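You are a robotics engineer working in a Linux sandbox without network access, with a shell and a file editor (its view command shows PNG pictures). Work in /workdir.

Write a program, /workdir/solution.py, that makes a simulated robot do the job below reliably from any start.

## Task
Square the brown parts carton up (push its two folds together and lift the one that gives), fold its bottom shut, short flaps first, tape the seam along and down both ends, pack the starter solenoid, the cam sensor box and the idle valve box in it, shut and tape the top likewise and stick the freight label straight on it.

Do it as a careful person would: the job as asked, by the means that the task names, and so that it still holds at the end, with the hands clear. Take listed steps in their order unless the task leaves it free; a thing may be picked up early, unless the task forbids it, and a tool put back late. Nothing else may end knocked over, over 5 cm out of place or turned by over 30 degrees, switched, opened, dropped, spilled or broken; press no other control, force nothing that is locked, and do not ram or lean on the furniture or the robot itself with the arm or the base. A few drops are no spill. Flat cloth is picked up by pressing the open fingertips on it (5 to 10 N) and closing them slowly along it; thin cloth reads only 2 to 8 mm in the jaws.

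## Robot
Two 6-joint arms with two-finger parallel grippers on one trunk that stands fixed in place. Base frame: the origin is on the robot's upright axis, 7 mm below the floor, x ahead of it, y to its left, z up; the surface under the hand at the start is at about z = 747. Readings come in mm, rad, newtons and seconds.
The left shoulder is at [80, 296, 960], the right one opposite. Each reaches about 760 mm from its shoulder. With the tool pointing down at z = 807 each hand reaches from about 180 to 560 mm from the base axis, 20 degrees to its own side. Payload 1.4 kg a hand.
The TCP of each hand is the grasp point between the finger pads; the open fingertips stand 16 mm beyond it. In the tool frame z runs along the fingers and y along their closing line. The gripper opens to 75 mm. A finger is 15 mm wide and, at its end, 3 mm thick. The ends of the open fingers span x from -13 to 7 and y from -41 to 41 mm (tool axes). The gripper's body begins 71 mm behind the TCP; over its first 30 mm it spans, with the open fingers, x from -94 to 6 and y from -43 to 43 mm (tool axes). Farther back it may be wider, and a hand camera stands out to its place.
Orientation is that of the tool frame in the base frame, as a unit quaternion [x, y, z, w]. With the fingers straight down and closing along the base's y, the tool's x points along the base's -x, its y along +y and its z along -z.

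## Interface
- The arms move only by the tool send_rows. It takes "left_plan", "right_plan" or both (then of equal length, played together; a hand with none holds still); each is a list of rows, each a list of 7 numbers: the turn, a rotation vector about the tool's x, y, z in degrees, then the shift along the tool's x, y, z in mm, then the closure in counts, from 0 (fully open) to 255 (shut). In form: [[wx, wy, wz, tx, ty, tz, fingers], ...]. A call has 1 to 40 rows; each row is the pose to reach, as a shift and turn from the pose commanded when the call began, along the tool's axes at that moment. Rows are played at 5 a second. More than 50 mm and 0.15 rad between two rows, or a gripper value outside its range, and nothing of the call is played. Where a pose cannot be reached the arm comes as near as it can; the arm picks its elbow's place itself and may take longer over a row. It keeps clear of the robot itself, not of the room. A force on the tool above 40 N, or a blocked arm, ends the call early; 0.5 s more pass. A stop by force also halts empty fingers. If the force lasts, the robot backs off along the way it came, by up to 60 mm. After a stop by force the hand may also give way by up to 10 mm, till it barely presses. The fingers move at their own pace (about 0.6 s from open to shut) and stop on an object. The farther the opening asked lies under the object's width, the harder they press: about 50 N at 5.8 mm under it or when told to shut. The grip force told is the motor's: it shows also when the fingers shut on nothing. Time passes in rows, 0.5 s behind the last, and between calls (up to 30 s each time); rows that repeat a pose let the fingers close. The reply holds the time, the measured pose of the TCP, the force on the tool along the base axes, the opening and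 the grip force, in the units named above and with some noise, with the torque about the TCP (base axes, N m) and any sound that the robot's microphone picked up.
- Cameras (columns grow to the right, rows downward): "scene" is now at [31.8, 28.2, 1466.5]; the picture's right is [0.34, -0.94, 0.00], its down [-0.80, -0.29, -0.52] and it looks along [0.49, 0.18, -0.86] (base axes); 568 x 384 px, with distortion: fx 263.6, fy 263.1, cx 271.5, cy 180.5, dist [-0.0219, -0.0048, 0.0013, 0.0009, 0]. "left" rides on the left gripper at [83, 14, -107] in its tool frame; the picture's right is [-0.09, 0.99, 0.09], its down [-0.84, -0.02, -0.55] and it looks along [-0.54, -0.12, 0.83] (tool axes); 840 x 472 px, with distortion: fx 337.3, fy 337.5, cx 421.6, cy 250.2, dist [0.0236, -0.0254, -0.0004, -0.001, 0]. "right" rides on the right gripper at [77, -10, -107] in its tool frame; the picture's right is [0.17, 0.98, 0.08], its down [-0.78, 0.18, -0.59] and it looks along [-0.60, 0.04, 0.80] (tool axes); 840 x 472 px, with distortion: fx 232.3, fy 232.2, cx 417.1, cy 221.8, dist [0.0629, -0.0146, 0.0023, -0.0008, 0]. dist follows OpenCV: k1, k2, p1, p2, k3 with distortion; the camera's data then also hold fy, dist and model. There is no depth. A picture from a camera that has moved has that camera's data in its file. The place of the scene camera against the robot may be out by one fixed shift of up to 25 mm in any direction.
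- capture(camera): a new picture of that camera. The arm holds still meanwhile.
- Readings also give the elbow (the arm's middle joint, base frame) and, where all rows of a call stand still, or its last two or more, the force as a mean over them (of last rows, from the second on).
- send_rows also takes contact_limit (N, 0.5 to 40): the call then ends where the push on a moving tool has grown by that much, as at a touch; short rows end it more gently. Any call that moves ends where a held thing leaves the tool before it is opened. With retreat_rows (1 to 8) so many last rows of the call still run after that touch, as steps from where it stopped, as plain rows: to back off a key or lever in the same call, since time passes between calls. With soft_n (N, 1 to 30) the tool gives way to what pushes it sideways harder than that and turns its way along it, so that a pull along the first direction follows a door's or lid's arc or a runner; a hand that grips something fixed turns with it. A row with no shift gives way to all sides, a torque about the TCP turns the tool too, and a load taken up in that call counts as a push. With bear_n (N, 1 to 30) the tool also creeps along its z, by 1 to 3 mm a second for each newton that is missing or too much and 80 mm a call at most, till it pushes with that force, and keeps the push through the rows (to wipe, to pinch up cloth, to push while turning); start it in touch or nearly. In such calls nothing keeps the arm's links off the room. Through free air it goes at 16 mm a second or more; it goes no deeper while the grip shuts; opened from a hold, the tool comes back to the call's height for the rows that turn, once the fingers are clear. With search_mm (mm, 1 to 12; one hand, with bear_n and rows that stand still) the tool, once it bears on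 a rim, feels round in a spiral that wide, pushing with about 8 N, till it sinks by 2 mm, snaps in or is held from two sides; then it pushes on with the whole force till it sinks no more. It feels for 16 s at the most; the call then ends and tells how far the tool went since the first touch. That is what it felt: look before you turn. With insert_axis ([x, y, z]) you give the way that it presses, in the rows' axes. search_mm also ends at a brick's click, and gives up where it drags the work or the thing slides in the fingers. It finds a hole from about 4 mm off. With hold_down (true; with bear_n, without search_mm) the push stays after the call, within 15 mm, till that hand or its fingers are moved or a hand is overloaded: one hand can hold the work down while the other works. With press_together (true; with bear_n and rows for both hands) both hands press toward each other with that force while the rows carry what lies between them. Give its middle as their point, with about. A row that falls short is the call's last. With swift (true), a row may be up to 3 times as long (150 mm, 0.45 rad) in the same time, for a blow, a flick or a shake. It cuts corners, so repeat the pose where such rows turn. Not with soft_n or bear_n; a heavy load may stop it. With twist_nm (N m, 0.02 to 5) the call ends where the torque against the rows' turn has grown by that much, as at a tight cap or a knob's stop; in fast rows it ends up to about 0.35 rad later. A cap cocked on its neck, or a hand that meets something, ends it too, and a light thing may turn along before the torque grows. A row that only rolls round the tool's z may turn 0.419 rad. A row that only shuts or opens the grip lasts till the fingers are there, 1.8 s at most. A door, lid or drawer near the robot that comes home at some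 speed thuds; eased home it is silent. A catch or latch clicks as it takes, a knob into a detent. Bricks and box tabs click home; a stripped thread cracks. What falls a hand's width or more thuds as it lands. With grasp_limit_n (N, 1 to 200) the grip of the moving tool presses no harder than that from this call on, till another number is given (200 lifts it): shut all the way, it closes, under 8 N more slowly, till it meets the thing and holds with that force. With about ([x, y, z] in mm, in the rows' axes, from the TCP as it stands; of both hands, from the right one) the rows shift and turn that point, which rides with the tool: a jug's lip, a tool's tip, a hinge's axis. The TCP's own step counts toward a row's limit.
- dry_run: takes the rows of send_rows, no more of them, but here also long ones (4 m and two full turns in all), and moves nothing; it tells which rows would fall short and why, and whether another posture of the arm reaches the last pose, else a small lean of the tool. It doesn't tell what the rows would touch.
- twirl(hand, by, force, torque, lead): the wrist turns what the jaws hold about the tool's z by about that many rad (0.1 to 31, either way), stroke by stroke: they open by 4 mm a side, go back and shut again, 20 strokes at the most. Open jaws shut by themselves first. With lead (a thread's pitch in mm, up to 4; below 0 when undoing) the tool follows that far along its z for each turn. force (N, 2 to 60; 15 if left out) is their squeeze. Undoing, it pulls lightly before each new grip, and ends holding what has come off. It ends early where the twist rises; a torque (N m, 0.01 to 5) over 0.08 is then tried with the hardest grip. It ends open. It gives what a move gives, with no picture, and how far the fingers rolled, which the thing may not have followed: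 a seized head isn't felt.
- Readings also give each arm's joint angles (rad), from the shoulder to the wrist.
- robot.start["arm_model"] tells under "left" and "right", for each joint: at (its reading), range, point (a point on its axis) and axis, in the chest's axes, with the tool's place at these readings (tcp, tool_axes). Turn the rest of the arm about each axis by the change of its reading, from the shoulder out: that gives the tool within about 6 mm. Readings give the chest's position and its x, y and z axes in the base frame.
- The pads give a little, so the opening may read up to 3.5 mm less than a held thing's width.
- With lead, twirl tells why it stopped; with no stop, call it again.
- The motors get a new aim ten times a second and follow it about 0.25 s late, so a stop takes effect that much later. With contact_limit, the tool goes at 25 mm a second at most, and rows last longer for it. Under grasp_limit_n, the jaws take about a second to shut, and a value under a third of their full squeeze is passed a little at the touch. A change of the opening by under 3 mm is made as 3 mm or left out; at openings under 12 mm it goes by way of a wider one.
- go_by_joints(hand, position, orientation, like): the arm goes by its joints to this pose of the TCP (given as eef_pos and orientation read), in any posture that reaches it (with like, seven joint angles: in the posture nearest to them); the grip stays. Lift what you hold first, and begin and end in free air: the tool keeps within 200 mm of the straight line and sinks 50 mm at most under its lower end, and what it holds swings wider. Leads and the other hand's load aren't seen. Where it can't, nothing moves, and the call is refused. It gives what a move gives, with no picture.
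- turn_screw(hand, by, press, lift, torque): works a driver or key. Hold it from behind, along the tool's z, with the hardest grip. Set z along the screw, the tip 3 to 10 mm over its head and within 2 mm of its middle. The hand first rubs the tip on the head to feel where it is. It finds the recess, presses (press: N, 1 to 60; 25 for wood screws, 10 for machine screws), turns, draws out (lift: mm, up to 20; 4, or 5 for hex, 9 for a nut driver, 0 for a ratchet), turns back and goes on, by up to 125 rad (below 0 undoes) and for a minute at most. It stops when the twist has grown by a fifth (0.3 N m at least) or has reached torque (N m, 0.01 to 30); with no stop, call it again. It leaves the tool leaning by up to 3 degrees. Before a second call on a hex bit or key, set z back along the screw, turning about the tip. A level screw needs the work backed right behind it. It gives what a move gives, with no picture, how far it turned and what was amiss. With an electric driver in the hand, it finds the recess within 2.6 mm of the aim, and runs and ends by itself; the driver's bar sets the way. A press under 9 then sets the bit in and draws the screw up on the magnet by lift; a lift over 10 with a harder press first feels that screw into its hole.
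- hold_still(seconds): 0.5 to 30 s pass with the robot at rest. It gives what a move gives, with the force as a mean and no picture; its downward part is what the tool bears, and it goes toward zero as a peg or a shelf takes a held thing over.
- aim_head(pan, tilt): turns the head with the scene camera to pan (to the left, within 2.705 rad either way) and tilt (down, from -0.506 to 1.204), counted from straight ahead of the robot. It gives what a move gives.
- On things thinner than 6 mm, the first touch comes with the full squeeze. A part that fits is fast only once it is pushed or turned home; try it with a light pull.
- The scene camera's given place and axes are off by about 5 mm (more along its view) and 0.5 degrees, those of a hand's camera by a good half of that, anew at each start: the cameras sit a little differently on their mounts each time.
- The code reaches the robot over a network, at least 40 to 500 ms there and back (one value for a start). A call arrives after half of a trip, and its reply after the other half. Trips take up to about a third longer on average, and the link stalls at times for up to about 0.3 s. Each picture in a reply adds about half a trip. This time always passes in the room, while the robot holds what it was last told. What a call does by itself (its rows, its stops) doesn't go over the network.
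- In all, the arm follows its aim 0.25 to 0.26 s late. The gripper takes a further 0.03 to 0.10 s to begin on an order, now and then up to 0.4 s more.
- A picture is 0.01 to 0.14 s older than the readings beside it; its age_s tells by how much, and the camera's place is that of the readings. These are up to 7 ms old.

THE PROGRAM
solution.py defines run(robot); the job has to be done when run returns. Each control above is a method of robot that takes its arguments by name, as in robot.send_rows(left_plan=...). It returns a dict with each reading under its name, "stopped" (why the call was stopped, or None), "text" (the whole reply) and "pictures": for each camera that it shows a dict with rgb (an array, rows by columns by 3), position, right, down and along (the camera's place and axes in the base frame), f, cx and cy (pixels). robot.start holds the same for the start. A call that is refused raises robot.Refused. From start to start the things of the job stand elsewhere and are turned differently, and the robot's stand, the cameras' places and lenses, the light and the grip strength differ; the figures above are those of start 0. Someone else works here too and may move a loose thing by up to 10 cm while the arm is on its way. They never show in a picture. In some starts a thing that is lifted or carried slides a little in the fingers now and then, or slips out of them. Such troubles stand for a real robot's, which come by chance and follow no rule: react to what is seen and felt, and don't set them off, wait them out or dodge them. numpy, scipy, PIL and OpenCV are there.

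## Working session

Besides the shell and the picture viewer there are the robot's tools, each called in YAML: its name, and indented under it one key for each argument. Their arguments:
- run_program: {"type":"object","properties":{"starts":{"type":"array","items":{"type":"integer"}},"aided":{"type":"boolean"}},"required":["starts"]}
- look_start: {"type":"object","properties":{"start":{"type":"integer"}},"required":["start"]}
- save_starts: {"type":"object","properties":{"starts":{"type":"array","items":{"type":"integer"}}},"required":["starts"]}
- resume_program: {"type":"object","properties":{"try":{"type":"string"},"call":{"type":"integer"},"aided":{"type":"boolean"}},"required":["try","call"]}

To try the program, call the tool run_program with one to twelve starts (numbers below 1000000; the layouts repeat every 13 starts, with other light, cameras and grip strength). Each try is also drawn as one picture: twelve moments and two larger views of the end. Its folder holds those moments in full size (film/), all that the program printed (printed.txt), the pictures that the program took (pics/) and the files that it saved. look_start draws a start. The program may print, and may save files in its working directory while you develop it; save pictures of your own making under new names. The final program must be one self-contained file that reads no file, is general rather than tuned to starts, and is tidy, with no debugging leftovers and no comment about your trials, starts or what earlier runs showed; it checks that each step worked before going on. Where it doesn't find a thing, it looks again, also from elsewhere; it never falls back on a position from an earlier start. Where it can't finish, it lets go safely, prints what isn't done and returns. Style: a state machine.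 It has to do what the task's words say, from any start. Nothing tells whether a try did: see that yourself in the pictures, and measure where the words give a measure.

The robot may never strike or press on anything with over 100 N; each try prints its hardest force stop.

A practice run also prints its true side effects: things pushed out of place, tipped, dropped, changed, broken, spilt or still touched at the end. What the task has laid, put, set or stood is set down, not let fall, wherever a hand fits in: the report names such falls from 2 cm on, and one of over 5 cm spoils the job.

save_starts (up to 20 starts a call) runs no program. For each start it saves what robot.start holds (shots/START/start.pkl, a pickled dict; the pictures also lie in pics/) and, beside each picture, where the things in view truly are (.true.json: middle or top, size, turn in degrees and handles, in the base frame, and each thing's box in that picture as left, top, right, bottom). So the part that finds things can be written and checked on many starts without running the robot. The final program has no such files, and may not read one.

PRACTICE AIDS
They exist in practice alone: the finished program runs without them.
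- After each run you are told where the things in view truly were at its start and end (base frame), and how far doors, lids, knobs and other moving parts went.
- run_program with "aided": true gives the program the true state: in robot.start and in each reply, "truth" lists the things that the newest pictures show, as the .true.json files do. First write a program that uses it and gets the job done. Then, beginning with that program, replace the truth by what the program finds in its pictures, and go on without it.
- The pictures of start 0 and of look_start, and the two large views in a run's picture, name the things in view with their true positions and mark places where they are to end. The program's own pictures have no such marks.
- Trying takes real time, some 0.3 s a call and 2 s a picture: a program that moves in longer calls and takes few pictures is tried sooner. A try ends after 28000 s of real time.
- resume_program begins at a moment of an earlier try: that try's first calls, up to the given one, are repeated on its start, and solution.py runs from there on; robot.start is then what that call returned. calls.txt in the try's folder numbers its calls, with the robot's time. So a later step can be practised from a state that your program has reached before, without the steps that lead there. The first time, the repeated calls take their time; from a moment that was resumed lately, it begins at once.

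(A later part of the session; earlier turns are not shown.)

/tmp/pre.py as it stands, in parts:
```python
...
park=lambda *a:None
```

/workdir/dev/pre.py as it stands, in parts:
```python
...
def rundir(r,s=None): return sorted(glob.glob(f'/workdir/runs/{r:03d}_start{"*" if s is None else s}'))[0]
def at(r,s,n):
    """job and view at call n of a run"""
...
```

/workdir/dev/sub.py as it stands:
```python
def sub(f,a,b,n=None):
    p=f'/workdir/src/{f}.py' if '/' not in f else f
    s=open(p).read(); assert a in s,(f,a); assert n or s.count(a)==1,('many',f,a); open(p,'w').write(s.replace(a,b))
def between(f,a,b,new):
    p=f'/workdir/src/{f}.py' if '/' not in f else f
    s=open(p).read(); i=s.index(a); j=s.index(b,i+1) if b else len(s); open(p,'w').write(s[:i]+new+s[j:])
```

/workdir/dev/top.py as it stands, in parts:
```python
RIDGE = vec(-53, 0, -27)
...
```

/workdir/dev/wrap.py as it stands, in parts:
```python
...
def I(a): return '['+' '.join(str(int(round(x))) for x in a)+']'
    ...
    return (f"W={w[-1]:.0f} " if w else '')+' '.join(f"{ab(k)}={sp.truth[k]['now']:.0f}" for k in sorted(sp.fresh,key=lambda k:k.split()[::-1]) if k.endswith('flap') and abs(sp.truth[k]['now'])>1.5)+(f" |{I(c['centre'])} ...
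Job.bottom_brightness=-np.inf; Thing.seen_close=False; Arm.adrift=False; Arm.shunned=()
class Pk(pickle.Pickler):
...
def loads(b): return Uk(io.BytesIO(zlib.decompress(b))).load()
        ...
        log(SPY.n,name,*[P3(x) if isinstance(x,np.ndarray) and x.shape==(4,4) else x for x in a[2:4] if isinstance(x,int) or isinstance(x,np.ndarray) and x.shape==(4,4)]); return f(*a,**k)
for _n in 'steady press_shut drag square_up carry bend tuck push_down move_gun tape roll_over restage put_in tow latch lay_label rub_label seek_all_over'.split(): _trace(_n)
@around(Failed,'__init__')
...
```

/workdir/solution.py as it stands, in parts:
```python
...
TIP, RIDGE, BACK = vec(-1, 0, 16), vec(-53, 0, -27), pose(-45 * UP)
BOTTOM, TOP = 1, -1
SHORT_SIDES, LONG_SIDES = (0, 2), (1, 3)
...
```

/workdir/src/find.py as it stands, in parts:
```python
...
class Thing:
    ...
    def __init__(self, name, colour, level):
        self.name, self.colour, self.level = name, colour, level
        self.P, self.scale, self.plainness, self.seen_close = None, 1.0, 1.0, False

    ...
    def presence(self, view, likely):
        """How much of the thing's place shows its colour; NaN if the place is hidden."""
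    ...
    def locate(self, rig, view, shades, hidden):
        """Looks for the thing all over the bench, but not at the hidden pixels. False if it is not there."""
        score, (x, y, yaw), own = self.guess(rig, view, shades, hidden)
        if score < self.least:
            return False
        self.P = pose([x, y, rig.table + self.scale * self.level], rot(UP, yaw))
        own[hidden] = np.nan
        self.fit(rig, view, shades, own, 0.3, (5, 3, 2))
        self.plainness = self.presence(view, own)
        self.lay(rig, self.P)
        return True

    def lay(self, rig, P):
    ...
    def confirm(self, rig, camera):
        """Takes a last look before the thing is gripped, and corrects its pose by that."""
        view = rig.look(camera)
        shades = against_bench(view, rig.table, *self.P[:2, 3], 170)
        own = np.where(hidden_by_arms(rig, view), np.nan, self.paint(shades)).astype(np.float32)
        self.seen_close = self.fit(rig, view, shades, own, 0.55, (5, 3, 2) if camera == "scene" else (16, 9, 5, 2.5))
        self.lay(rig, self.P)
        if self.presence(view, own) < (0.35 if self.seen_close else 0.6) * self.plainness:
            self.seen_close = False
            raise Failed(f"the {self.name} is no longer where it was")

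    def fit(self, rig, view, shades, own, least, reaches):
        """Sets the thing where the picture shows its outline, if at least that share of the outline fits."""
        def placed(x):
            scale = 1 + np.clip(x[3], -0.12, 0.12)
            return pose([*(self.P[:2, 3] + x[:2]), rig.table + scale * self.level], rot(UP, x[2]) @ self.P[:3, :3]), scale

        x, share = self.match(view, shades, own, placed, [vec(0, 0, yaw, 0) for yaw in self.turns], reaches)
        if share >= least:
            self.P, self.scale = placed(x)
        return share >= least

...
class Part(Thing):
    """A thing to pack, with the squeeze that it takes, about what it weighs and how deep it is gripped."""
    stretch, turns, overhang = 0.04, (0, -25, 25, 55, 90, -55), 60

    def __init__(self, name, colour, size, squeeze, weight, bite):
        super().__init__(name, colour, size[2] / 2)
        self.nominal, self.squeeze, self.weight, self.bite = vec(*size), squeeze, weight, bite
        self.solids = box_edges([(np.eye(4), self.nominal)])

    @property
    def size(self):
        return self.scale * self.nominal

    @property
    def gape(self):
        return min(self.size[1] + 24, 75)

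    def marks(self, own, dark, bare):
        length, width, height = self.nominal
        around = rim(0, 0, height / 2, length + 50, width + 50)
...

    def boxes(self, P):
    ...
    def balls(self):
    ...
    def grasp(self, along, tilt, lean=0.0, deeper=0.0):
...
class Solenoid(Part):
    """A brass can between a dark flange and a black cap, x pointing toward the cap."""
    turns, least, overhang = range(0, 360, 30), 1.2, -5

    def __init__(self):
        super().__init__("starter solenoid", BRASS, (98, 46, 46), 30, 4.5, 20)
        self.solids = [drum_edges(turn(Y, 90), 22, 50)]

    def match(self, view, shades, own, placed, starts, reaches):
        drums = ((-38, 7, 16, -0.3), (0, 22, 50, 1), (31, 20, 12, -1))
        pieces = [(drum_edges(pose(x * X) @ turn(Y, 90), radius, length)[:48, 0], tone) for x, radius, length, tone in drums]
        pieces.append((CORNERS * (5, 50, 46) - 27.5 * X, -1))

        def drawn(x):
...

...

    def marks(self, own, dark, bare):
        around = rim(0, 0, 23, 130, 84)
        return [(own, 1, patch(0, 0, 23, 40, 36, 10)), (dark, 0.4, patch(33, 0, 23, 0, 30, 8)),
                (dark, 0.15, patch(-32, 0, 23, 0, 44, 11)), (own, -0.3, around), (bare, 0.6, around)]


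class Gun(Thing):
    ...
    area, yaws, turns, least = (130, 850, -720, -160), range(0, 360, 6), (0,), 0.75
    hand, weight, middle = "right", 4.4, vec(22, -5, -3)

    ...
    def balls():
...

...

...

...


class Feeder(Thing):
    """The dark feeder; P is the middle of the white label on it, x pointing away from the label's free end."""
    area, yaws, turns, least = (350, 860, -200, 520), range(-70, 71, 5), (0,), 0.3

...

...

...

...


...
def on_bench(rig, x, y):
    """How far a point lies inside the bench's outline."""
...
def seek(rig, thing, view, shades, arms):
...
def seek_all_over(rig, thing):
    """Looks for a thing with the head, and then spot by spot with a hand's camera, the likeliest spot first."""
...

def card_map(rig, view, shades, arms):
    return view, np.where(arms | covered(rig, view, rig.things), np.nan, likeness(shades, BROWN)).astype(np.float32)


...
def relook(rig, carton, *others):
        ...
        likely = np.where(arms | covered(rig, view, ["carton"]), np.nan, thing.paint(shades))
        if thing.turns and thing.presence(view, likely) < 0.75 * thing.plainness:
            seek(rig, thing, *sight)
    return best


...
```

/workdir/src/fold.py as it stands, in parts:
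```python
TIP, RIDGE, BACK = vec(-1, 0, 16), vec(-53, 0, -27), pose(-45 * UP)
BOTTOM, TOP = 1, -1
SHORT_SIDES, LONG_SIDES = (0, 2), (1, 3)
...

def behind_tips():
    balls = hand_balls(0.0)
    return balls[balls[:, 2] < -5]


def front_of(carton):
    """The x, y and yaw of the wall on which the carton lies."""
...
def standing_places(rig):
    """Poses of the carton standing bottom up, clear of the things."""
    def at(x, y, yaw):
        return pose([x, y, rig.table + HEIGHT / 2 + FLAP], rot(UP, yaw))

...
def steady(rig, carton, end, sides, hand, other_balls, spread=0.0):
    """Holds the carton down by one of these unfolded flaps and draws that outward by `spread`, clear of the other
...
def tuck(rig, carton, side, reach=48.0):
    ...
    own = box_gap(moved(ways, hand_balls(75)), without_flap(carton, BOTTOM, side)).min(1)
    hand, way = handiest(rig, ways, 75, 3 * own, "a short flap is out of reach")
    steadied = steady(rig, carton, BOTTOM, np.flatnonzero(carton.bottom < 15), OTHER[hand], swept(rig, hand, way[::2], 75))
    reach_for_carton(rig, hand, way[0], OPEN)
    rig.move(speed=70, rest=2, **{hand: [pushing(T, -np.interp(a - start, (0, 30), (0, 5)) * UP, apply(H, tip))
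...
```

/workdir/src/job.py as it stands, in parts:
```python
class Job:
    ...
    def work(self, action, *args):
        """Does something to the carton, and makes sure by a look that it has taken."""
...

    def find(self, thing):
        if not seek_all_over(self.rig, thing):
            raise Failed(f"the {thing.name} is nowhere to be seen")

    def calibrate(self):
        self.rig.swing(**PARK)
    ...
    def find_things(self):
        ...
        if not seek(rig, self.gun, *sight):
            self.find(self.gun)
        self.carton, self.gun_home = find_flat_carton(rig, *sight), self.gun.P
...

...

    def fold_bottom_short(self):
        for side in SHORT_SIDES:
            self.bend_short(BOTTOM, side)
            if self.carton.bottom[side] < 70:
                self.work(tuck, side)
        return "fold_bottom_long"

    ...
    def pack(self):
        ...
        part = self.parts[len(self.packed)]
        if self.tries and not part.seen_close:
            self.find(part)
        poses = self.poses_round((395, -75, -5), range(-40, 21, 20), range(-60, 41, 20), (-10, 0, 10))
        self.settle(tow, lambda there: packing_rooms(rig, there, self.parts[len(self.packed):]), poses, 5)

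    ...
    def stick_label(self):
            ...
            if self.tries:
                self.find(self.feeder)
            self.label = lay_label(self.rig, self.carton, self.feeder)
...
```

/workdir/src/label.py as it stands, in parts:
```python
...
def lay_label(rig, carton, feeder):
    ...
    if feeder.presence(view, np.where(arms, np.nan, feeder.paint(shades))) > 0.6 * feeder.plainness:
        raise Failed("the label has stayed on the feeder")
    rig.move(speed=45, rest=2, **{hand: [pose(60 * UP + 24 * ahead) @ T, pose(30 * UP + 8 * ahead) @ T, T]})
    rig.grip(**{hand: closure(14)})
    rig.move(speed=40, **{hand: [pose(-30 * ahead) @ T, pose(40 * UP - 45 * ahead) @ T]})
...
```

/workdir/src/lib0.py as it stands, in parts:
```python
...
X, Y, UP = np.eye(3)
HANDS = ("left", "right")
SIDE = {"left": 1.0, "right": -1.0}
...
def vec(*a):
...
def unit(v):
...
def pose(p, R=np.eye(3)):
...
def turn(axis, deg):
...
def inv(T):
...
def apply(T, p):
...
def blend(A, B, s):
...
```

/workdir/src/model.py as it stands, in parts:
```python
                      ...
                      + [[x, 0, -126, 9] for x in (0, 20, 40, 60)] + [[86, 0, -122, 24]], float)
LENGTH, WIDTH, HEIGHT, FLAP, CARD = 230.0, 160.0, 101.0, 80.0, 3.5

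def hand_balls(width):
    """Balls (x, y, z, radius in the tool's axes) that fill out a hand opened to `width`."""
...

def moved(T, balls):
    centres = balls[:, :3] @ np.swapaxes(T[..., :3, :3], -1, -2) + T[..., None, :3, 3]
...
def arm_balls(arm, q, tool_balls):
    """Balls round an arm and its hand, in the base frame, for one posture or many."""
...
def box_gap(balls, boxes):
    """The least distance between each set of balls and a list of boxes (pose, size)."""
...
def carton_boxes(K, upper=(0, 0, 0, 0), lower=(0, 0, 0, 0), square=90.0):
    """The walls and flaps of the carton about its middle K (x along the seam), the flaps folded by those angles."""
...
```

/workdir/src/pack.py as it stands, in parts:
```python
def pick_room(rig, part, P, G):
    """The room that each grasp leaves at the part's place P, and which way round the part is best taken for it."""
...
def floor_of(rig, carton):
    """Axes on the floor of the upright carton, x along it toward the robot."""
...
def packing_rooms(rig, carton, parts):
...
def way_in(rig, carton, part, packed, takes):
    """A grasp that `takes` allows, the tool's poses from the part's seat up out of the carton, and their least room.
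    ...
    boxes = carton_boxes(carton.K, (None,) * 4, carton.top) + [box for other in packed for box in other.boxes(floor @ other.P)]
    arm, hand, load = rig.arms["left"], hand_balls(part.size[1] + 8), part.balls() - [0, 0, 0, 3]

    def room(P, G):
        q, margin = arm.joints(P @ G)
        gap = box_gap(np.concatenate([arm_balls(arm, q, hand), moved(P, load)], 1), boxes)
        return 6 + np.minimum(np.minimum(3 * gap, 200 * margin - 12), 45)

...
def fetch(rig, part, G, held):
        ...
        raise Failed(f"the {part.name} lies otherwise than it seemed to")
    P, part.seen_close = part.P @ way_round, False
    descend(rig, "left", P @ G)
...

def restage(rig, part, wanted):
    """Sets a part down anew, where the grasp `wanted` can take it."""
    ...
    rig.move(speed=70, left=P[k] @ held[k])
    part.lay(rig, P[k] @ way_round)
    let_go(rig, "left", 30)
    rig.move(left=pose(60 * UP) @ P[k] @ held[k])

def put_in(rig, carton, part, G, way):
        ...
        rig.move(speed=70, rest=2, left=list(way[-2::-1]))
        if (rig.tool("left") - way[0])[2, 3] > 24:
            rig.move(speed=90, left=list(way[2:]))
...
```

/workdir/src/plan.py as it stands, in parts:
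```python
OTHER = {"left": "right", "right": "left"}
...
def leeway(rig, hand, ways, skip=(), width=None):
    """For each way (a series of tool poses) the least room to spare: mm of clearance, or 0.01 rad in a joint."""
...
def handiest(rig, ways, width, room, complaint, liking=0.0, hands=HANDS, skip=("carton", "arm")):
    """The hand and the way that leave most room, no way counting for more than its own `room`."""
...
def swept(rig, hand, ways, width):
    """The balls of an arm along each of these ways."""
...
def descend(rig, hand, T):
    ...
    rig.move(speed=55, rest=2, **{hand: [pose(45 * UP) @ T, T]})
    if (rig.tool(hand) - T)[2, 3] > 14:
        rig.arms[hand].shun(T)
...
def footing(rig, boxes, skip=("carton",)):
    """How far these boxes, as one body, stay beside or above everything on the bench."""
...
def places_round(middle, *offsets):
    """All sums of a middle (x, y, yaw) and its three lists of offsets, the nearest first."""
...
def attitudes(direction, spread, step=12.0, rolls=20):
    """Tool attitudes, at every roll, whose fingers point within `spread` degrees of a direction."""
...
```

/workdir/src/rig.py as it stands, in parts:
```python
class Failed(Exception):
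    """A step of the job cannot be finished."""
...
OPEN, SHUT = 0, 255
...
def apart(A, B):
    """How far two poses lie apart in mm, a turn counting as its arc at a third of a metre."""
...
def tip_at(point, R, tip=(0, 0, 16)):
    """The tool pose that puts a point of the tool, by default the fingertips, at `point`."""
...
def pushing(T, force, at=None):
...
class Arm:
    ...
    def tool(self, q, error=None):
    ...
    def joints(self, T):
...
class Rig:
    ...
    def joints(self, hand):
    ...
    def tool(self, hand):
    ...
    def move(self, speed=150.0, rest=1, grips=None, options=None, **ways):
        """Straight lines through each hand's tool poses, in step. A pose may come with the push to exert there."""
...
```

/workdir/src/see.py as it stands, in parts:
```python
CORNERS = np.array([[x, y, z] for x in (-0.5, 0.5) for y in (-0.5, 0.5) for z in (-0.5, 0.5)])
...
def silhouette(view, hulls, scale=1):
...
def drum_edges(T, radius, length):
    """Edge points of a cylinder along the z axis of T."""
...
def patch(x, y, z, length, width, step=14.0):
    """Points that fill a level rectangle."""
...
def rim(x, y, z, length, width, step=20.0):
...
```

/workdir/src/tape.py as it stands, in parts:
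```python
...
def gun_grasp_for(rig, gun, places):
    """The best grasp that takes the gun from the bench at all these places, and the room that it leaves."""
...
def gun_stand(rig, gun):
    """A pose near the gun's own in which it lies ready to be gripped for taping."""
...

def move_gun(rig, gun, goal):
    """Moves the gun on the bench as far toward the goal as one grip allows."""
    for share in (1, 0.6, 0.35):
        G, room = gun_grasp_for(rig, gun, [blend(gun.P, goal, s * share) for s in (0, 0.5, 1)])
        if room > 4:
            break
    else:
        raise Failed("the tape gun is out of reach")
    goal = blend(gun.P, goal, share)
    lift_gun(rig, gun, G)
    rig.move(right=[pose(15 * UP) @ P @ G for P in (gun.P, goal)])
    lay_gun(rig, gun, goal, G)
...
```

```bash
cd /workdir; cat > /tmp/e.py <<'E'
exec(open('/workdir/dev/sub.py').read())
sub('pack','''    arm, hand, load = rig.arms["left"], hand_balls(part.size[1] + 8), part.balls() - [0, 0, 0, 3]
''','''    rim = [(T @ pose(size[2] / 2 * UP), (CARD + LIP, size[1], 14)) for T, size in boxes[4:8]]
    arm, hand, load = rig.arms["left"], hand_balls(part.size[1] + 8), part.balls() - [0, 0, 0, 3]
''')
sub('pack','''        gap = box_gap(np.concatenate([arm_balls(arm, q, hand), moved(P, load)], 1), boxes)
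''','''        gap = np.minimum(box_gap(arm_balls(arm, q, hand), boxes), box_gap(moved(P, load), boxes + rim))
''')
E
python3 /tmp/e.py; cat > /tmp/a.py <<'E'
exec(open('/workdir/dev/pre.py').read())
for r,s,n in ((93,69,253),(93,69,265),(93,69,287),(93,77,None)):
  if n is None: continue
  for LIP in (0,16,24):
    job=loads(open(f'{rundir(r,s)}/ck_{n:03d}.pkl','rb').read())['job']; rig=job.rig; part=job.parts[len(job.packed)]; c=job.carton
    G,way,room=way_in(rig,c,part,job.packed,lambda G:np.full(len(G),99)); F=floor_of(rig,c)
    boxes=carton_boxes(c.K,(None,)*4,c.top); P=way@inv(G); arm=rig.arms['left']; q,m=arm.joints(way)
    print(part.name,LIP,'room',round(room),'G',I(G[:3,3]),I(100*G[:3,2]),'u',I((inv(F)@P)[::2,0,3]),'pitch',I(np.degrees(np.arcsin(P[::2,2,0]))))
    print('   load',I(box_gap(moved(P,part.balls()),boxes)),'hand',I(box_gap(arm_balls(arm,q,hand_balls(part.size[1]+8)),boxes)[::2]),'m',I(100*m[::2]))
E
python3 /tmp/a.py
```

```text
starter solenoid 0 room 15 G [1 0 3] [-41 0 -91] u [-44 -51 -57 -54 -48 -50 -46 -45] pitch [0 -5 -9 -5 -4 -2 -4 -8]
   load [15 13 11 4 3 5 7 15 14 12 12 14 15 19 29] hand [3 4 6 8 15 20 29 52] m [31 41 42 29 39 38 47 52]
starter solenoid 16 room 15 G [1 0 3] [-41 0 -91] u [-44 -51 -57 -54 -46 -41 -39 -37] pitch [0 -5 -9 -5 -6 -3 -6 -8]
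   load [15 13 11 4 3 5 7 15 15 19 20 22 23 24 31] hand [3 4 6 8 10 20 31 51] m [31 41 42 29 44 41 46 47]
starter solenoid 24 room 14 G [4 0 3] [-43 0 -90] u [-47 -58 -56 -48 -40 -39 -34 -37] pitch [0 -5 -3 4 1 4 4 2]
   load [16 8 4 3 6 8 12 13 18 22 22 23 26 28 32] hand [3 4 6 8 15 27 36 56] m [29 48 54 45 63 58 58 48]
cam sensor box 0 room 8 G [2 0 11] [-43 0 -90] u [-44 -52 -51 -53 -49 -44 -40 -41] pitch [0 -1 -2 -2 -6 -6 -9 -12]
   load [15 12 7 10 7 3 6 10 8 12 13 13 16 18 30] hand [1 2 4 6 9 15 28 44] m [29 17 24 22 34 42 47 49]
cam sensor box 16 room 8 G [2 0 11] [-43 0 -90] u [-44 -52 -51 -53 -42 -31 -30 -26] pitch [0 -1 -2 -2 -6 -9 -13 -17]
   load [15 12 7 10 7 3 6 10 15 22 25 25 25 34 41] hand [1 2 4 6 8 21 32 46] m [29 17 24 22 35 45 42 49]
cam sensor box 24 room 8 G [2 0 11] [-43 0 -90] u [-44 -52 -51 -53 -42 -31 -27 -23] pitch [0 -1 -2 -2 -6 -7 -8 -12]
   load [15 12 7 10 7 3 6 10 15 21 26 28 29 34 39] hand [1 2 4 6 8 19 26 41] m [29 17 24 22 35 41 44 50]
idle valve box 0 room 9 G [13 0 18] [20 0 -98] u [69 59 53 50 51 50 48 45] pitch [0 -8 -16 -22 -25 -30 -33 -35]
   load [3 7 11 8 14 17 16 13 14 14 15 19 25 35 42] hand [1 12 15 17 23 35 44 56] m [21 26 36 41 41 42 50 41]
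idle valve box 16 room 9 G [13 0 18] [20 0 -98] u [69 59 53 47 45 41 44 45] pitch [0 -8 -16 -20 -26 -29 -30 -34]
   load [3 7 11 8 14 17 18 19 20 22 23 23 30 34 41] hand [1 12 15 14 21 31 41 54] m [21 26 36 37 44 50 51 48]
idle valve box 24 room 9 G [13 0 18] [20 0 -98] u [69 59 53 47 42 41 40 41] pitch [0 -8 -16 -20 -25 -29 -35 -37]
   load [3 7 11 8 14 17 18 22 23 23 23 27 32 41 41] hand [1 12 15 14 19 34 44 58] m [21 26 36 37 41 41 50 41]
```

```bash
cd /workdir; cat > /tmp/e.py <<'E'
exec(open('/workdir/dev/sub.py').read())
sub('pack','''    rim = [(T @ pose(size[2] / 2 * UP), (CARD + LIP, size[1], 14)) for T, size in boxes[4:8]]''','''    lips = [(T @ pose(FLAP / 2 * UP), (24, size[1], 14)) for T, size in boxes[4:8]]''')
sub('pack','boxes + rim))','boxes + lips))')
sub('pack','[2, 3] > 24:','[2, 3] > 14:')
sub('pack','P, part.seen_close = part.P @ way_round, False','P, part.lost = part.P @ way_round, True')
between('pack','def restage(','    def at(x, y, yaw):','''def restaging_grasps(rig, part):
    """The best grasps of a part where it lies, how it then sits in the hand, and the room that each leaves."""
    along, tilt, lean, deeper = np.reshape(np.meshgrid(vec(-24, 0, 24) / part.weight, range(-50, 51, 10), range(-16, 17, 8), (0, 0.6)),
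                                           (4, -1))
    G, held = part.grasp(along, tilt, lean, deeper), part.grasp(along, tilt, 0, deeper)
    sure = 24 - np.abs(lean) - 0.1 * np.abs(tilt) - 0.2 * np.abs(along) + 8 * deeper
    taken = np.minimum(pick_room(rig, part, part.P, G)[0] + 0.2 * sure - 3, sure)
    keep = np.argsort(-taken)[:50]
    return G[keep], held[keep], taken[keep]


def restage(rig, part, wanted):
    """Sets a part down anew, where the grasp `wanted` can take it. A part that is hemmed in is drawn out first."""
    G, held, taken = restaging_grasps(rig, part)
    plain = part.grasp(np.zeros(5), np.arange(-40, 41, 20))
    if taken[0] < 9 and draw_out(rig, part, lambda P: pick_room(rig, part, P, plain)[0].max()):
        G, held, taken = restaging_grasps(rig, part)

''')
sub('pack','''    part.lay(rig, P[k] @ way_round)
''','''    part.lay(rig, P[k] @ way_round)
    part.lost = False
''')
sub('find','self.P, self.scale, self.plainness, self.seen_close = None, 1.0, 1.0, False','self.P, self.scale, self.plainness, self.lost = None, 1.0, 1.0, True')
sub('find','''        self.plainness = self.presence(view, own)
''','''        self.plainness, self.lost = self.presence(view, own), False
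''')
between('find','        self.seen_close = self.fit(','    def fit(self','''        fits = self.fit(rig, view, shades, own, 0.55, (5, 3, 2) if camera == "scene" else (16, 9, 5, 2.5))
        self.lay(rig, self.P)
        self.lost = self.presence(view, own) < (0.35 if fits else 0.6) * self.plainness
        if self.lost:
            raise Failed(f"the {self.name} is no longer where it was")

''')
sub('find','range(-70, 71, 5), (0,), 0.3','range(-70, 71, 5), (0,), 0.41')
sub('find','''        if thing.turns and thing.presence(view, likely) < 0.75 * thing.plainness:
            seek(rig, thing, *sight)
''','''        if thing.turns and thing.presence(view, likely) < 0.75 * thing.plainness:
            near = silhouette(view, [apply(T, CORNERS * np.add(size, (300, 300, 0))) for T, size in thing.boxes(thing.P)])
            seek(rig, thing, view, shades, arms | (near == 0))
''')
sub('find','''    @property
    def gape(self):''','''    @property
    def crown(self):
        return (self.size[2] / 2 - 1) * UP

    @property
    def gape(self):''')
sub('find','''    hand, weight, middle = "right", 4.4, vec(22, -5, -3)''','''    hand, weight, middle, crown = "right", 4.4, vec(22, -5, -3), vec(30, 2, 26)''')
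sub('find','''def card_map(''','''def find(rig, thing):
    if not seek_all_over(rig, thing):
        raise Failed(f"the {thing.name} is nowhere to be seen")


def draw_out(rig, thing, grip_room):
    """Slides a thing, by the shut fingertips on its crown, to where grip_room(its pose) is wide. False if it cannot."""
    crown, hand, skip = apply(thing.P, thing.crown), thing.hand, (thing.name,)
    tools = tip_at(crown, attitudes(-UP, 60, 12, 20), TIP)
    upright = np.minimum(4 * (moved(tools, behind_tips()) @ vec(0, 0, 1, -1) - crown[2]).min(1) + 10, -20 * tools[:, 2, 2])
    clear = min(footing(rig, thing.boxes(thing.P), skip), 8)

    def ways(shift):
        return np.stack([pose(step) @ tools for step in (40 * UP, 0 * UP, shift / 2, shift, shift + 40 * UP)], 1)

    def spare(shift):
        return np.minimum(leeway(rig, hand, ways(shift), (*skip, "arm"), 0), upright)

    def rooms(shift):
        yield on_bench(rig, *(crown + shift)[:2]) - 50
        yield 3 * (min(footing(rig, thing.boxes(pose(s * shift) @ thing.P), skip) for s in (0.2, 0.45, 0.7, 1)) - clear) + 20
        yield grip_room(pose(shift) @ thing.P)
        yield 1.5 * spare(shift).max()

    shift, room = roomiest(places_round(np.zeros(3), range(-280, 121, 40), range(-160, 201, 40), 0)[1:], rooms, 18)
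    if room < 5:
        return False
    above, *way, away = ways(shift)[np.argmax(spare(shift))]
    down = 3 + 1.4 * thing.weight
    travel(rig, hand, above, SHUT)
    thing.lost = True
    rig.move(speed=55, rest=2, **{hand: [way[0], pushing(way[0], -down * UP)] + [
        pushing(T, 0.35 * (down + thing.weight) * unit(shift) - down * UP, apply(T, TIP)) for T in way]})
    rig.move(speed=80, **{hand: [rig.tool(hand), pose(40 * UP) @ rig.tool(hand)]})
    thing.lay(rig, pose(shift) @ thing.P)
    park(rig, hand)
    find(rig, thing)
    return True


def card_map(''')
sub('find','above, *way, away = ways','above, *way, _ = ways')
sub('job','''    def find(self, thing):
        if not seek_all_over(self.rig, thing):
            raise Failed(f"the {thing.name} is nowhere to be seen")

''','')
sub('job','self.find(self.feeder)','find(self.rig, self.feeder)')
sub('job','self.find(','find(rig, ',1)
sub('job','''        if self.tries and not part.seen_close:''','''        if part.lost:''')
sub('job','''packing_rooms(rig, there, self.parts[len(self.packed):]), poses, 5)''','''packing_rooms(rig, there, self.parts[len(self.packed):]), poses, 5 + 3 * self.tries)''')
sub('label','''        raise Failed("the label has stayed on the feeder")
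''','''        raise Failed("the label has stayed on the feeder")
    feeder.plainness = 0.0
''')
sub('fold','''    hand, way = handiest(rig, ways, 75, 3 * own, "a short flap is out of reach")
    steadied = steady(rig, carton, BOTTOM, np.flatnonzero(carton.bottom < 15), OTHER[hand], swept(rig, hand, way[::2], 75))
''','''    hand, way = handiest(rig, ways, 75, 3 * own, "a short flap is out of reach", [[8 * SIDE[h] * H[1, 0]] for h in HANDS])
    in_the_way = [[side + 1]] * int(carton.square < 85)
    steadied = any(steady(rig, carton, BOTTOM, sides, OTHER[hand], swept(rig, hand, way[::2], 75))
                   for sides in (*in_the_way, np.flatnonzero(carton.bottom < 15)))
''')
sub('job','''    def fold_bottom_short(self):
        for side in SHORT_SIDES:
''','''    def fold_bottom_short(self):
        for side in SHORT_SIDES:
            goals = standing_places(self.rig)
            if min(apart(self.carton.K, goal) for goal in goals) > 70:
                self.work(carry, *goals)
''')
sub('fold','''TIP, RIDGE, BACK = vec(-1, 0, 16), vec(-53, 0, -27), pose(-45 * UP)
''','')
sub('fold','''def behind_tips():
    balls = hand_balls(0.0)
    return balls[balls[:, 2] < -5]


''','')
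sub('model','''LENGTH, WIDTH, HEIGHT''','''TIP, RIDGE, BACK = vec(-1, 0, 16), vec(-53, 0, -27), pose(-45 * UP)
LENGTH, WIDTH, HEIGHT''')
sub('model','''def moved(''','''def behind_tips():
    balls = hand_balls(0.0)
    return balls[balls[:, 2] < -5]


def moved(''')
between('tape','def move_gun(','    goal = blend(gun.P, goal, share)','''def move_gun(rig, gun, goal):
    """Moves the gun on the bench as far toward the goal as one grip allows, or else draws it within reach."""
    for share in (1, 0.6, 0.35):
        G, room = gun_grasp_for(rig, gun, [blend(gun.P, goal, s * share) for s in (0, 0.5, 1)])
        if room > 4:
            break
    else:
        if draw_out(rig, gun, lambda P: gun_grasp_for(rig, gun, [P])[1]):
            return
        raise Failed("the tape gun is out of reach")
''')
E
python3 /tmp/e.py; sed -i 's/Thing.seen_close=False/Thing.lost=False/; s/rub_label seek_all_over/rub_label seek_all_over draw_out/' dev/wrap.py; grep -n "seen_close\|self.find" src/*; cat > /tmp/a.py <<'E'
exec(open('/workdir/dev/pre.py').read())
class Stop(Exception): pass
def travel(rig,hand,T,*a,**k): print('travel',hand,I(T[:3,3]),I(100*T[:3,2]),I(100*T[:3,0])); raise Stop
_r=roomiest
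def roomiest(*a):
    r=_r(*a); print('roomiest',r); return r
for r,s,n in ((93,66,252),(93,74,412)):
    job=loads(open(f'{rundir(r,s)}/ck_{n:03d}.pkl','rb').read())['job']; rig=job.rig; t=time.time()
    try:
        if s==66: restage(rig,job.parts[0],job.parts[0].grasp(0,20))
        else: move_gun(rig,job.gun,gun_stand(rig,job.gun))
    except Stop: print(time.time()-t)
E
python3 /tmp/a.py
```

```text
roomiest (array([-80.,   0.,   0.]), np.float64(19.050660481956402))
travel left [496 170 842] [0 0 -100] [-99 -15 0]
1.8918812274932861
roomiest (array([ 430., -570.,   32.]), np.float64(-63.97230313820182))
roomiest (array([-80.,  40.,   0.]), np.float64(18.425971771875936))
travel right [566 -547 861] [41 -1 -91] [-33 -93 -14]
2.436702013015747
```

```bash
cd /workdir; sed -i 's/for goal in goals) > 70:/for goal in goals) > 90:/' src/job.py; ./mk runs/093_start66/ck_252.pkl TRIES=3 UNTIL=fold_top_short
```

```text
(no output)
```

resume_program:
  try: "093_start66"
  call: 252
  aided: true

```text
start 66: the program ran to its end; ended at 876 s after 77 calls; force stops 0; side effects: none; picture: runs/096_start66/film.png
truly, at the start (base frame, mm): brown parts carton middle [507.0, -181.0, 739.0], turned -121.0 degrees; starter solenoid middle [403.0, 139.0, 761.0], turned -6.0 degrees; brown parts carton inside top [469.0, -158.0, 821.0], turned -121.0 degrees; cam sensor box middle [401.0, 310.0, 757.0], turned 66.0 degrees; idle valve box middle [541.0, 74.0, 762.0], turned 10.0 degrees; freight label middle [493.0, 260.0, 812.0], turned -98.0 degrees; brown parts carton front bottom flap middle [429.0, -134.0, 739.0], turned to 0.0 degrees (shut 90.0, open 0.0); brown parts carton back bottom flap middle [347.0, -272.0, 748.0], turned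 to 0.0 degrees (shut 90.0, open 0.0); brown parts carton left bottom flap middle [450.0, -106.0, 746.0], turned to 0.0 degrees (shut 90.0, open 0.0); brown parts carton right bottom flap middle [333.0, -304.0, 742.0], turned to -0.0 degrees (shut 90.0, open 0.0); brown parts carton back wall middle [426.0, -318.0, 748.0], turned to 178.0 degrees (shut 90.0, open 0.0); brown parts carton left wall middle [525.0, -151.0, 746.0], turned to 2.0 degrees (shut 90.0, open 0.0); label feeder middle [518.0, 257.0, 775.0], turned -98.0 degrees; brown parts carton front top flap middle [586.0, -228.0, 739.0], turned to 0.0 degrees (shut 90.0, open 0.0); brown parts carton left top flap middle [601.0, -195.0, 746.0], turned to 0.0 degrees (shut 90.0, open 0.0); brown parts carton back top flap middle [504.0, -365.0, 748.0], turned to 0.0 degrees (shut 90.0, open 0.0)
truly, at the end (base frame, mm): brown parts carton middle [376.0, -15.0, 790.0], turned -5.0 degrees; starter solenoid middle [419.0, -139.0, 767.0], turned -3.0 degrees; brown parts carton inside top [369.0, -97.0, 745.0], turned -5.0 degrees; cam sensor box middle [432.0, -68.0, 764.0], turned -5.0 degrees; idle valve box middle [302.0, -103.0, 770.0], turned -1.0 degrees; freight label middle [493.0, 260.0, 812.0], turned -98.0 degrees; red tape gun middle [305.0, -539.0, 766.0], turned 15.0 degrees; label feeder middle [518.0, 257.0, 775.0], turned -98.0 degrees
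truly, parts that move: brown parts carton front bottom flap turns from 90 (shut) to 0 (open) degrees: 0 at the start, 0 to 90.3 on the way, 90.2 at the end; brown parts carton back bottom flap turns from 90 (shut) to 0 (open) degrees: 0 at the start, -2.7 to 90.3 on the way, 90.2 at the end; brown parts carton left bottom flap turns from 90 (shut) to 0 (open) degrees: 0 at the start, -5.6 to 156.5 on the way, 89.9 at the end; brown parts carton right bottom flap turns from 90 (shut) to 0 (open) degrees: -0 at the start, -0 to 153.6 on the way, 89.9 at the end; brown parts carton back wall turns from 90 (shut) to 0 (open) degrees: 178 at the start, 45 to 178 on the way, 92.4 at the end; brown parts carton left wall turns from 90 (shut) to 0 (open) degrees: 2 at the start, 2 to 135 on the way, 87.6 at the end; brown parts carton front top flap turns from 90 (shut) to 0 (open) degrees: 0 at the start, -0.4 to 3.5 on the way, -0.2 at the end; brown parts carton left top flap turns from 90 (shut) to 0 (open) degrees: 0 at the start, -3.6 to 0 on the way, -1.2 at the end
```

```bash
cd /workdir; grep -v "park\|let_go" runs/096_start66/moves.txt | cut -c1-130 | head -60; ./mk runs/093_start74/ck_412.pkl TRIES=3 UNTIL=stick_label
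```

```text
253  seen 0 [383 -91 -4] d [0 0 0] 90 [0 0 0 0] [71] |  |[375 -15 790] y-5 t90
== 253 pack 0 653 s cpu 1
253 restage [1 0 0]
253 draw_out
253  place draw_out [-80 0 0] 19
  254 travel<draw_out l[494 171 842] d[-1 1 1] r[0 0 0] F[1 0 0] o0.0
  255 draw_out<restage l[396 173 800] d[-19 3 -1] r[1 5 0] F[4 0 9] o0.0
  256 draw_out<restage l[395 175 837] d[-1 2 -3] r[0 0 0] F[-1 0 0] o0.0
257 seek_all_over
258  locate starter solenoid [397 173 -5] 1.01 0.69 T[397 165 761 -4 0]
258  place restage [370 180 -5] 18
  259 travel<fetch l[396 173 850] d[-1 0 1] r[0 0 0] F[0 0 0] o70.8
260  confirm starter solenoid [397 173 -5] [396 173 -3] 0.98 0 T[397 165 761 -4 0]
  261 descend<fetch l[397 173 766] d[1 0 2] r[0 0 0] F[0 -1 0] o70.8
  262 fetch<restage l[396 173 765] d[0 1 1] r[0 0 0] F[-1 1 2] o46.4
  263 fetch<restage l[396 173 811] d[1 1 -3] r[0 0 0] F[0 0 -5] o46.4
  264 travel<restage l[371 181 803] d[1 1 -1] r[0 0 0] F[1 -1 -5] o46.4
  265 restage<pack l[385 174 778] d[15 -6 14] r[-2 -4 0] F[-3 1 4] o46.4
  268 restage<pack l[369 180 823] d[-1 0 -1] r[0 0 0] F[0 0 -1] o75.2
268 put_in [1 0 0]
  269 travel<fetch l[368 180 851] d[-1 0 0] r[0 0 0] F[-1 0 0] o68.8
270  confirm starter solenoid [370 180 -5] [370 177 -7] 0.99 0 T[371 169 761 -7 0]
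  271 descend<fetch l[371 177 766] d[2 0 1] r[0 0 0] F[0 -1 0] o68.8
  272 fetch<put_in l[370 177 765] d[1 0 -1] r[0 0 0] F[0 0 1] o42.4
  273 fetch<put_in l[368 178 813] d[-1 2 -3] r[0 0 0] F[0 0 -5] o42.4
  274 travel<put_in l[409 -117 968] d[-2 -2 2] r[0 0 0] F[0 1 -6] o42.4
  275 put_in<pack l[425 -129 781] d[2 0 4] r[-1 -1 0] F[-1 1 -4] o42.4
  278 put_in<pack l[412 -114 963] d[1 1 -3] r[0 0 0] F[1 -1 0] o53.6
280  seen 0 [383 -91 -4] d [0 0 0] 90 [0 0 0 0] [71] |  |[376 -16 790] y-5 t90
== 280 pack 0 732 s cpu 12
280 restage [0 0 0]
280 draw_out
280  place draw_out [-40 -40 0] 21
  281 travel<draw_out l[404 317 836] d[1 2 2] r[0 0 0] F[0 1 0] o0.0
  282 draw_out<restage l[359 275 794] d[-4 0 -1] r[0 1 0] F[2 0 4] o0.0
  283 draw_out<restage l[360 276 832] d[0 1 -2] r[0 0 0] F[0 0 0] o0.0
284 seek_all_over
285  locate cam sensor box [364 276 -114] 0.98 0.71 T[362 270 757 66 0]
285  place restage [340 210 -114] 20
  286 travel<fetch l[363 277 846] d[-1 1 -2] r[0 0 0] F[1 0 -1] o68.0
287  confirm cam sensor box [364 276 -114] [365 277 -114] 1.02 0.95 T[362 270 757 66 0]
  288 descend<fetch l[366 276 764] d[1 -1 0] r[0 0 0] F[0 0 1] o68.0
  289 fetch<restage l[365 277 763] d[-1 0 -1] r[0 0 0] F[1 0 1] o44.4
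  290 fetch<restage l[364 277 812] d[-1 0 -2] r[0 0 0] F[0 -1 -1] o44.4
  291 travel<restage l[340 210 805] d[0 0 2] r[0 0 0] F[-2 2 -1] o44.4
  292 restage<pack l[341 210 765] d[1 0 2] r[0 0 0] F[0 0 -1] o44.4
  295 restage<pack l[338 211 821] d[-2 1 -2] r[0 0 0] F[0 -1 0] o74.4
295 put_in [6 0 0]
  296 travel<fetch l[336 204 852] d[-1 0 -2] r[0 0 0] F[0 0 0] o70.4
297  confirm cam sensor box [340 210 -114] [340 212 -114] 1.0 0.98 T[336 204 757 66 0]
  298 descend<fetch l[338 206 771] d[1 0 2] r[0 0 0] F[0 0 1] o70.4
  299 fetch<put_in l[337 207 770] d[0 0 1] r[0 0 0] F[0 0 0] o44.0
  300 fetch<put_in l[336 207 817] d[-1 1 -3] r[0 0 0] F[1 0 -1] o44.0
  301 travel<put_in l[413 -71 972] d[1 2 3] r[0 0 0] F[-1 1 -3] o44.0
  302 put_in<pack l[432 -66 786] d[2 -2 5] r[-1 -1 0] F[-1 1 -1] o44.0
  305 put_in<pack l[412 -72 965] d[-1 1 -4] r[0 0 0] F[-1 1 0] o55.2
307  seen 0 [383 -91 -4] d [0 0 0] 90 [0 0 0 0] [71] |  |[376 -15 790] y-5 t90
== 307 pack 0 813 s cpu 21
307 restage [14 0 0]
307  place restage [370 150 -20] 21
```

resume_program:
  try: "093_start74"
  call: 412
  aided: true

```text
start 74: the program ran to its end; ended at 1238 s after 56 calls; force stops 0; side effects: none; picture: runs/097_start74/film.png
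truly, at the start (base frame, mm): starter solenoid middle [358.0, 230.0, 772.0], turned -124.0 degrees; brown parts carton inside top [336.0, -134.0, 832.0], turned -95.0 degrees; cam sensor box middle [284.0, 118.0, 770.0], turned 133.0 degrees; idle valve box middle [368.0, 32.0, 776.0], turned 108.0 degrees; freight label middle [517.0, 132.0, 824.0], turned -95.0 degrees; brown parts carton back wall middle [367.0, -297.0, 760.0], turned to 178.0 degrees (shut 90.0, open 0.0); brown parts carton front bottom flap middle [289.0, -130.0, 751.0], turned to 0.0 degrees (shut 90.0, open 0.0); brown parts carton back bottom flap middle [276.0, -290.0, 760.0], turned to 0.0 degrees (shut 90.0, open 0.0); brown parts carton left wall middle [383.0, -103.0, 757.0], turned to 2.0 degrees (shut 90.0, open 0.0); brown parts carton left bottom flap middle [296.0, -96.0, 757.0], turned to 0.0 degrees (shut 90.0, open 0.0); brown parts carton front top flap middle [471.0, -145.0, 751.0], turned to 0.0 degrees (shut 90.0, open 0.0); brown parts carton back top flap middle [458.0, -304.0, 760.0], turned to 0.0 degrees (shut 90.0, open 0.0); brown parts carton left top flap middle [470.0, -110.0, 757.0], turned to 0.0 degrees (shut 90.0, open 0.0); label feeder middle [543.0, 130.0, 786.0], turned -95.0 degrees; red tape gun middle [375.0, -544.0, 778.0], turned 1.0 degrees; leaflet middle [750.0, -268.0, 882.0], turned -95.0 degrees
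truly, at the end (base frame, mm): starter solenoid middle [481.0, -188.0, 777.0], turned 148.0 degrees; brown parts carton inside top [469.0, -127.0, 757.0], turned -37.0 degrees; cam sensor box middle [524.0, -134.0, 777.0], turned 144.0 degrees; idle valve box middle [422.0, -90.0, 783.0], turned -36.0 degrees; freight label middle [517.0, 133.0, 824.0], turned -95.0 degrees; red tape gun middle [394.0, -513.0, 778.0], turned 38.0 degrees; label feeder middle [543.0, 131.0, 786.0], turned -95.0 degrees
truly, parts that move: brown parts carton back wall turns from 90 (shut) to 0 (open) degrees: 178 at the start, 45 to 178 on the way, 90.9 at the end; brown parts carton front bottom flap turns from 90 (shut) to 0 (open) degrees: 0 at the start, 0 to 90.3 on the way, 90 at the end; brown parts carton back bottom flap turns from 90 (shut) to 0 (open) degrees: 0 at the start, -2.2 to 90.3 on the way, 90 at the end; brown parts carton left wall turns from 90 (shut) to 0 (open) degrees: 2 at the start, 2 to 135 on the way, 89.1 at the end; brown parts carton left bottom flap turns from 90 (shut) to 0 (open) degrees: 0 at the start, -5.7 to 154.5 on the way, 89.7 at the end; brown parts carton front top flap turns from 90 (shut) to 0 (open) degrees: 0 at the start, -2.9 to 90.3 on the way, 90.3 at the end; brown parts carton back top flap turns from 90 (shut) to 0 (open) degrees: 0 at the start, -0.9 to 90.3 on the way, 90.3 at the end; brown parts carton left top flap turns from 90 (shut) to 0 (open) degrees: 0 at the start, -0.8 to 115.6 on the way, 90 at the end
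```

```bash
cd /workdir; grep -v "park\|let_go\|roller" runs/097_start74/moves.txt | cut -c1-130 | head -24; tail -5 runs/097_start74/log.txt
```

```text
413  seen 0 [483 -129 -36] d [0 0 0] 90 [86 47 86 48] [100] |  |[517 -62 801] y-37 t90
== 413 tape_top 0 1102 s cpu 1
413  place gun_stand [430 -570 32] -64
413 move_gun [430 -570 32]
413 draw_out
413  place draw_out [-80 40 0] 18
  414 travel<draw_out r[566 -545 863] d[0 2 2] r[0 0 0] F[-1 1 1] o0.0
  415 draw_out<move_gun r[488 -508 822] d[2 -1 1] r[0 0 0] F[3 -1 10] o0.0
  416 draw_out<move_gun r[487 -508 859] d[0 0 -3] r[0 0 0] F[-1 0 -2] o0.0
417 seek_all_over
418  locate gun [491 -542 73] 1.0 0.8 T[479 -534 778 72 0]
418  place gun_stand [400 -510 40] 11
418 move_gun [400 -510 40]
  419 travel<lift_gun r[491 -588 843] d[-2 1 3] r[0 0 0] F[-2 0 -1] o55.4
420  confirm gun [491 -542 73] [491 -542 73] 1.0 0.45 T[479 -534 778 72 0]
  421 descend<lift_gun r[495 -589 784] d[1 1 4] r[0 0 0] F[0 -1 0] o55.4
  422 lift_gun<move_gun r[493 -588 780] d[-1 1 0] r[0 0 0] F[0 0 0] o21.8
  423 move_gun<tape r[375 -551 794] d[-1 0 -1] r[0 1 0] F[0 0 -4] o21.8
  424 lay_gun<move_gun r[377 -552 784] d[1 -1 4] r[0 0 0] F[0 0 -4] o21.8
  425 lay_gun<move_gun r[377 -552 784] d[2 0 4] r[0 0 0] F[0 0 0] o54.9
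  426 lay_gun<move_gun r[375 -550 837] d[-1 1 -3] r[0 0 0] F[-1 1 1] o54.9
426 tape -1
  427 travel<lift_gun r[390 -541 843] d[1 -1 3] r[-1 0 0] F[0 0 0] o54.9
428  confirm gun [400 -510 40] [401 -519 37] 1.0 0.76 T[392 -510 778 37 0]
428  confirm gun [400 -510 40] [401 -519 37] 1.0 0.76 T[392 -510 778 37 0]
432  grasp [ 2.2 -0.4  1.2] [ 0.  -0.6  0. ] 1.0
439  grasp [-0.5  0.5 -0.8] [0.  1.6 0. ] 1.0
467  seen 0 [483 -129 -36] d [0 0 0] 90 [90 90 90 90] [100] |  |[517 -62 801] y-37 t90
END 468 stick_label 1237 s cpu 7
```

```bash
cd /workdir; cat > /tmp/e.py <<'E'
exec(open('/workdir/dev/sub.py').read())
sub('find','self.solids = [drum_edges(turn(Y, 90), 22, 50)]','self.solids = [drum_edges(pose(-6 * X) @ turn(Y, 90), 22, 50)]')
sub('find','((-38, 7, 16, -0.3), (0, 22, 50, 1), (31, 20, 12, -1))','((-44, 7, 16, -0.3), (-6, 22, 50, 1), (25, 20, 12, -1))')
sub('find','- 27.5 * X, -1','- 33.5 * X, -1')
sub('find','''        around = rim(0, 0, 23, 130, 84)
        return [(own, 1, patch(0, 0, 23, 40, 36, 10)), (dark, 0.4, patch(33, 0, 23, 0, 30, 8)),
                (dark, 0.15, patch(-32, 0,''','''        around = rim(-6, 0, 23, 130, 84)
        return [(own, 1, patch(-6, 0, 23, 40, 36, 10)), (dark, 0.4, patch(27, 0, 23, 0, 30, 8)),
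                (dark, 0.15, patch(-38, 0,''')
sub('find','''    """A brass can between a dark flange and a black cap, x pointing toward the cap."""''','''    """A brass can between a dark flange and a black cap; x points toward the cap, and P keeps the fingers off the flange."""''')
sub('pack','0.1 * np.abs(tilt) - 0.2','0.06 * part.weight * np.abs(tilt - 20) - 0.2')
E
python3 /tmp/e.py; ./mk runs/093_start68/ck_064.pkl TRIES=3 UNTIL=fold_bottom_long
```

```text
(no output)
```

resume_program:
  try: "093_start68"
  call: 64
  aided: true

```text
start 68: the program ran to its end; ended at 363 s after 85 calls; force stops 0; side effects: none; picture: runs/098_start68/film.png
truly, at the start (base frame, mm): brown parts carton middle [473.0, -12.0, 749.0], turned -85.0 degrees; starter solenoid middle [269.0, 169.0, 771.0], turned -92.0 degrees; brown parts carton inside top [429.0, -16.0, 830.0], turned -85.0 degrees; cam sensor box middle [403.0, 209.0, 767.0], turned -46.0 degrees; idle valve box middle [433.0, 325.0, 772.0], turned -55.0 degrees; freight label middle [591.0, 174.0, 822.0], turned -100.0 degrees; brown parts carton left bottom flap middle [383.0, 15.0, 755.0], turned to 0.0 degrees (shut 90.0, open 0.0); brown parts carton front bottom flap middle [382.0, -20.0, 749.0], turned to 0.0 degrees (shut 90.0, open 0.0); brown parts carton back bottom flap middle [397.0, -179.0, 758.0], turned to 0.0 degrees (shut 90.0, open 0.0); brown parts carton left wall middle [470.0, 23.0, 755.0], turned to 2.0 degrees (shut 90.0, open 0.0); brown parts carton back wall middle [488.0, -171.0, 758.0], turned to 178.0 degrees (shut 90.0, open 0.0); label feeder middle [617.0, 170.0, 784.0], turned -100.0 degrees; brown parts carton left top flap middle [557.0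, 31.0, 755.0], turned to 0.0 degrees (shut 90.0, open 0.0); brown parts carton front top flap middle [564.0, -3.0, 749.0], turned to 0.0 degrees (shut 90.0, open 0.0); brown parts carton back top flap middle [579.0, -163.0, 758.0], turned to 0.0 degrees (shut 90.0, open 0.0)
truly, at the end (base frame, mm): brown parts carton middle [518.0, -106.0, 878.0], turned 106.0 degrees; starter solenoid middle [269.0, 169.0, 771.0], turned -92.0 degrees; brown parts carton inside top [440.0, -127.0, 923.0], turned 106.0 degrees; cam sensor box middle [403.0, 209.0, 767.0], turned -46.0 degrees; idle valve box middle [433.0, 325.0, 772.0], turned -55.0 degrees; freight label middle [591.0, 174.0, 822.0], turned -100.0 degrees; red tape gun middle [435.0, -574.0, 776.0], turned 32.0 degrees; label feeder middle [617.0, 170.0, 784.0], turned -100.0 degrees
truly, parts that move: brown parts carton left bottom flap turns from 90 (shut) to 0 (open) degrees: 0 at the start, -5.6 to 152.9 on the way, 85.9 at the end; brown parts carton front bottom flap turns from 90 (shut) to 0 (open) degrees: 0 at the start, -0.1 to 0.2 on the way, 0.2 at the end; brown parts carton back bottom flap turns from 90 (shut) to 0 (open) degrees: 0 at the start, -1.5 to 1.5 on the way, -0.5 at the end; brown parts carton left wall turns from 90 (shut) to 0 (open) degrees: 2 at the start, 2 to 135 on the way, 90.3 at the end; brown parts carton back wall turns from 90 (shut) to 0 (open) degrees: 178 at the start, 45 to 178 on the way, 89.7 at the end; brown parts carton left top flap turns from 90 (shut) to 0 (open) degrees: 0 at the start, 0 to 0 on the way, -0 at the end; brown parts carton front top flap turns from 90 (shut) to 0 (open) degrees: 0 at the start, 0 to 1.8 on the way, 1.4 at the end; brown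 parts carton back top flap turns from 90 (shut) to 0 (open) degrees: 0 at the start, 0 to 0.5 on the way, 0.3 at the end
```

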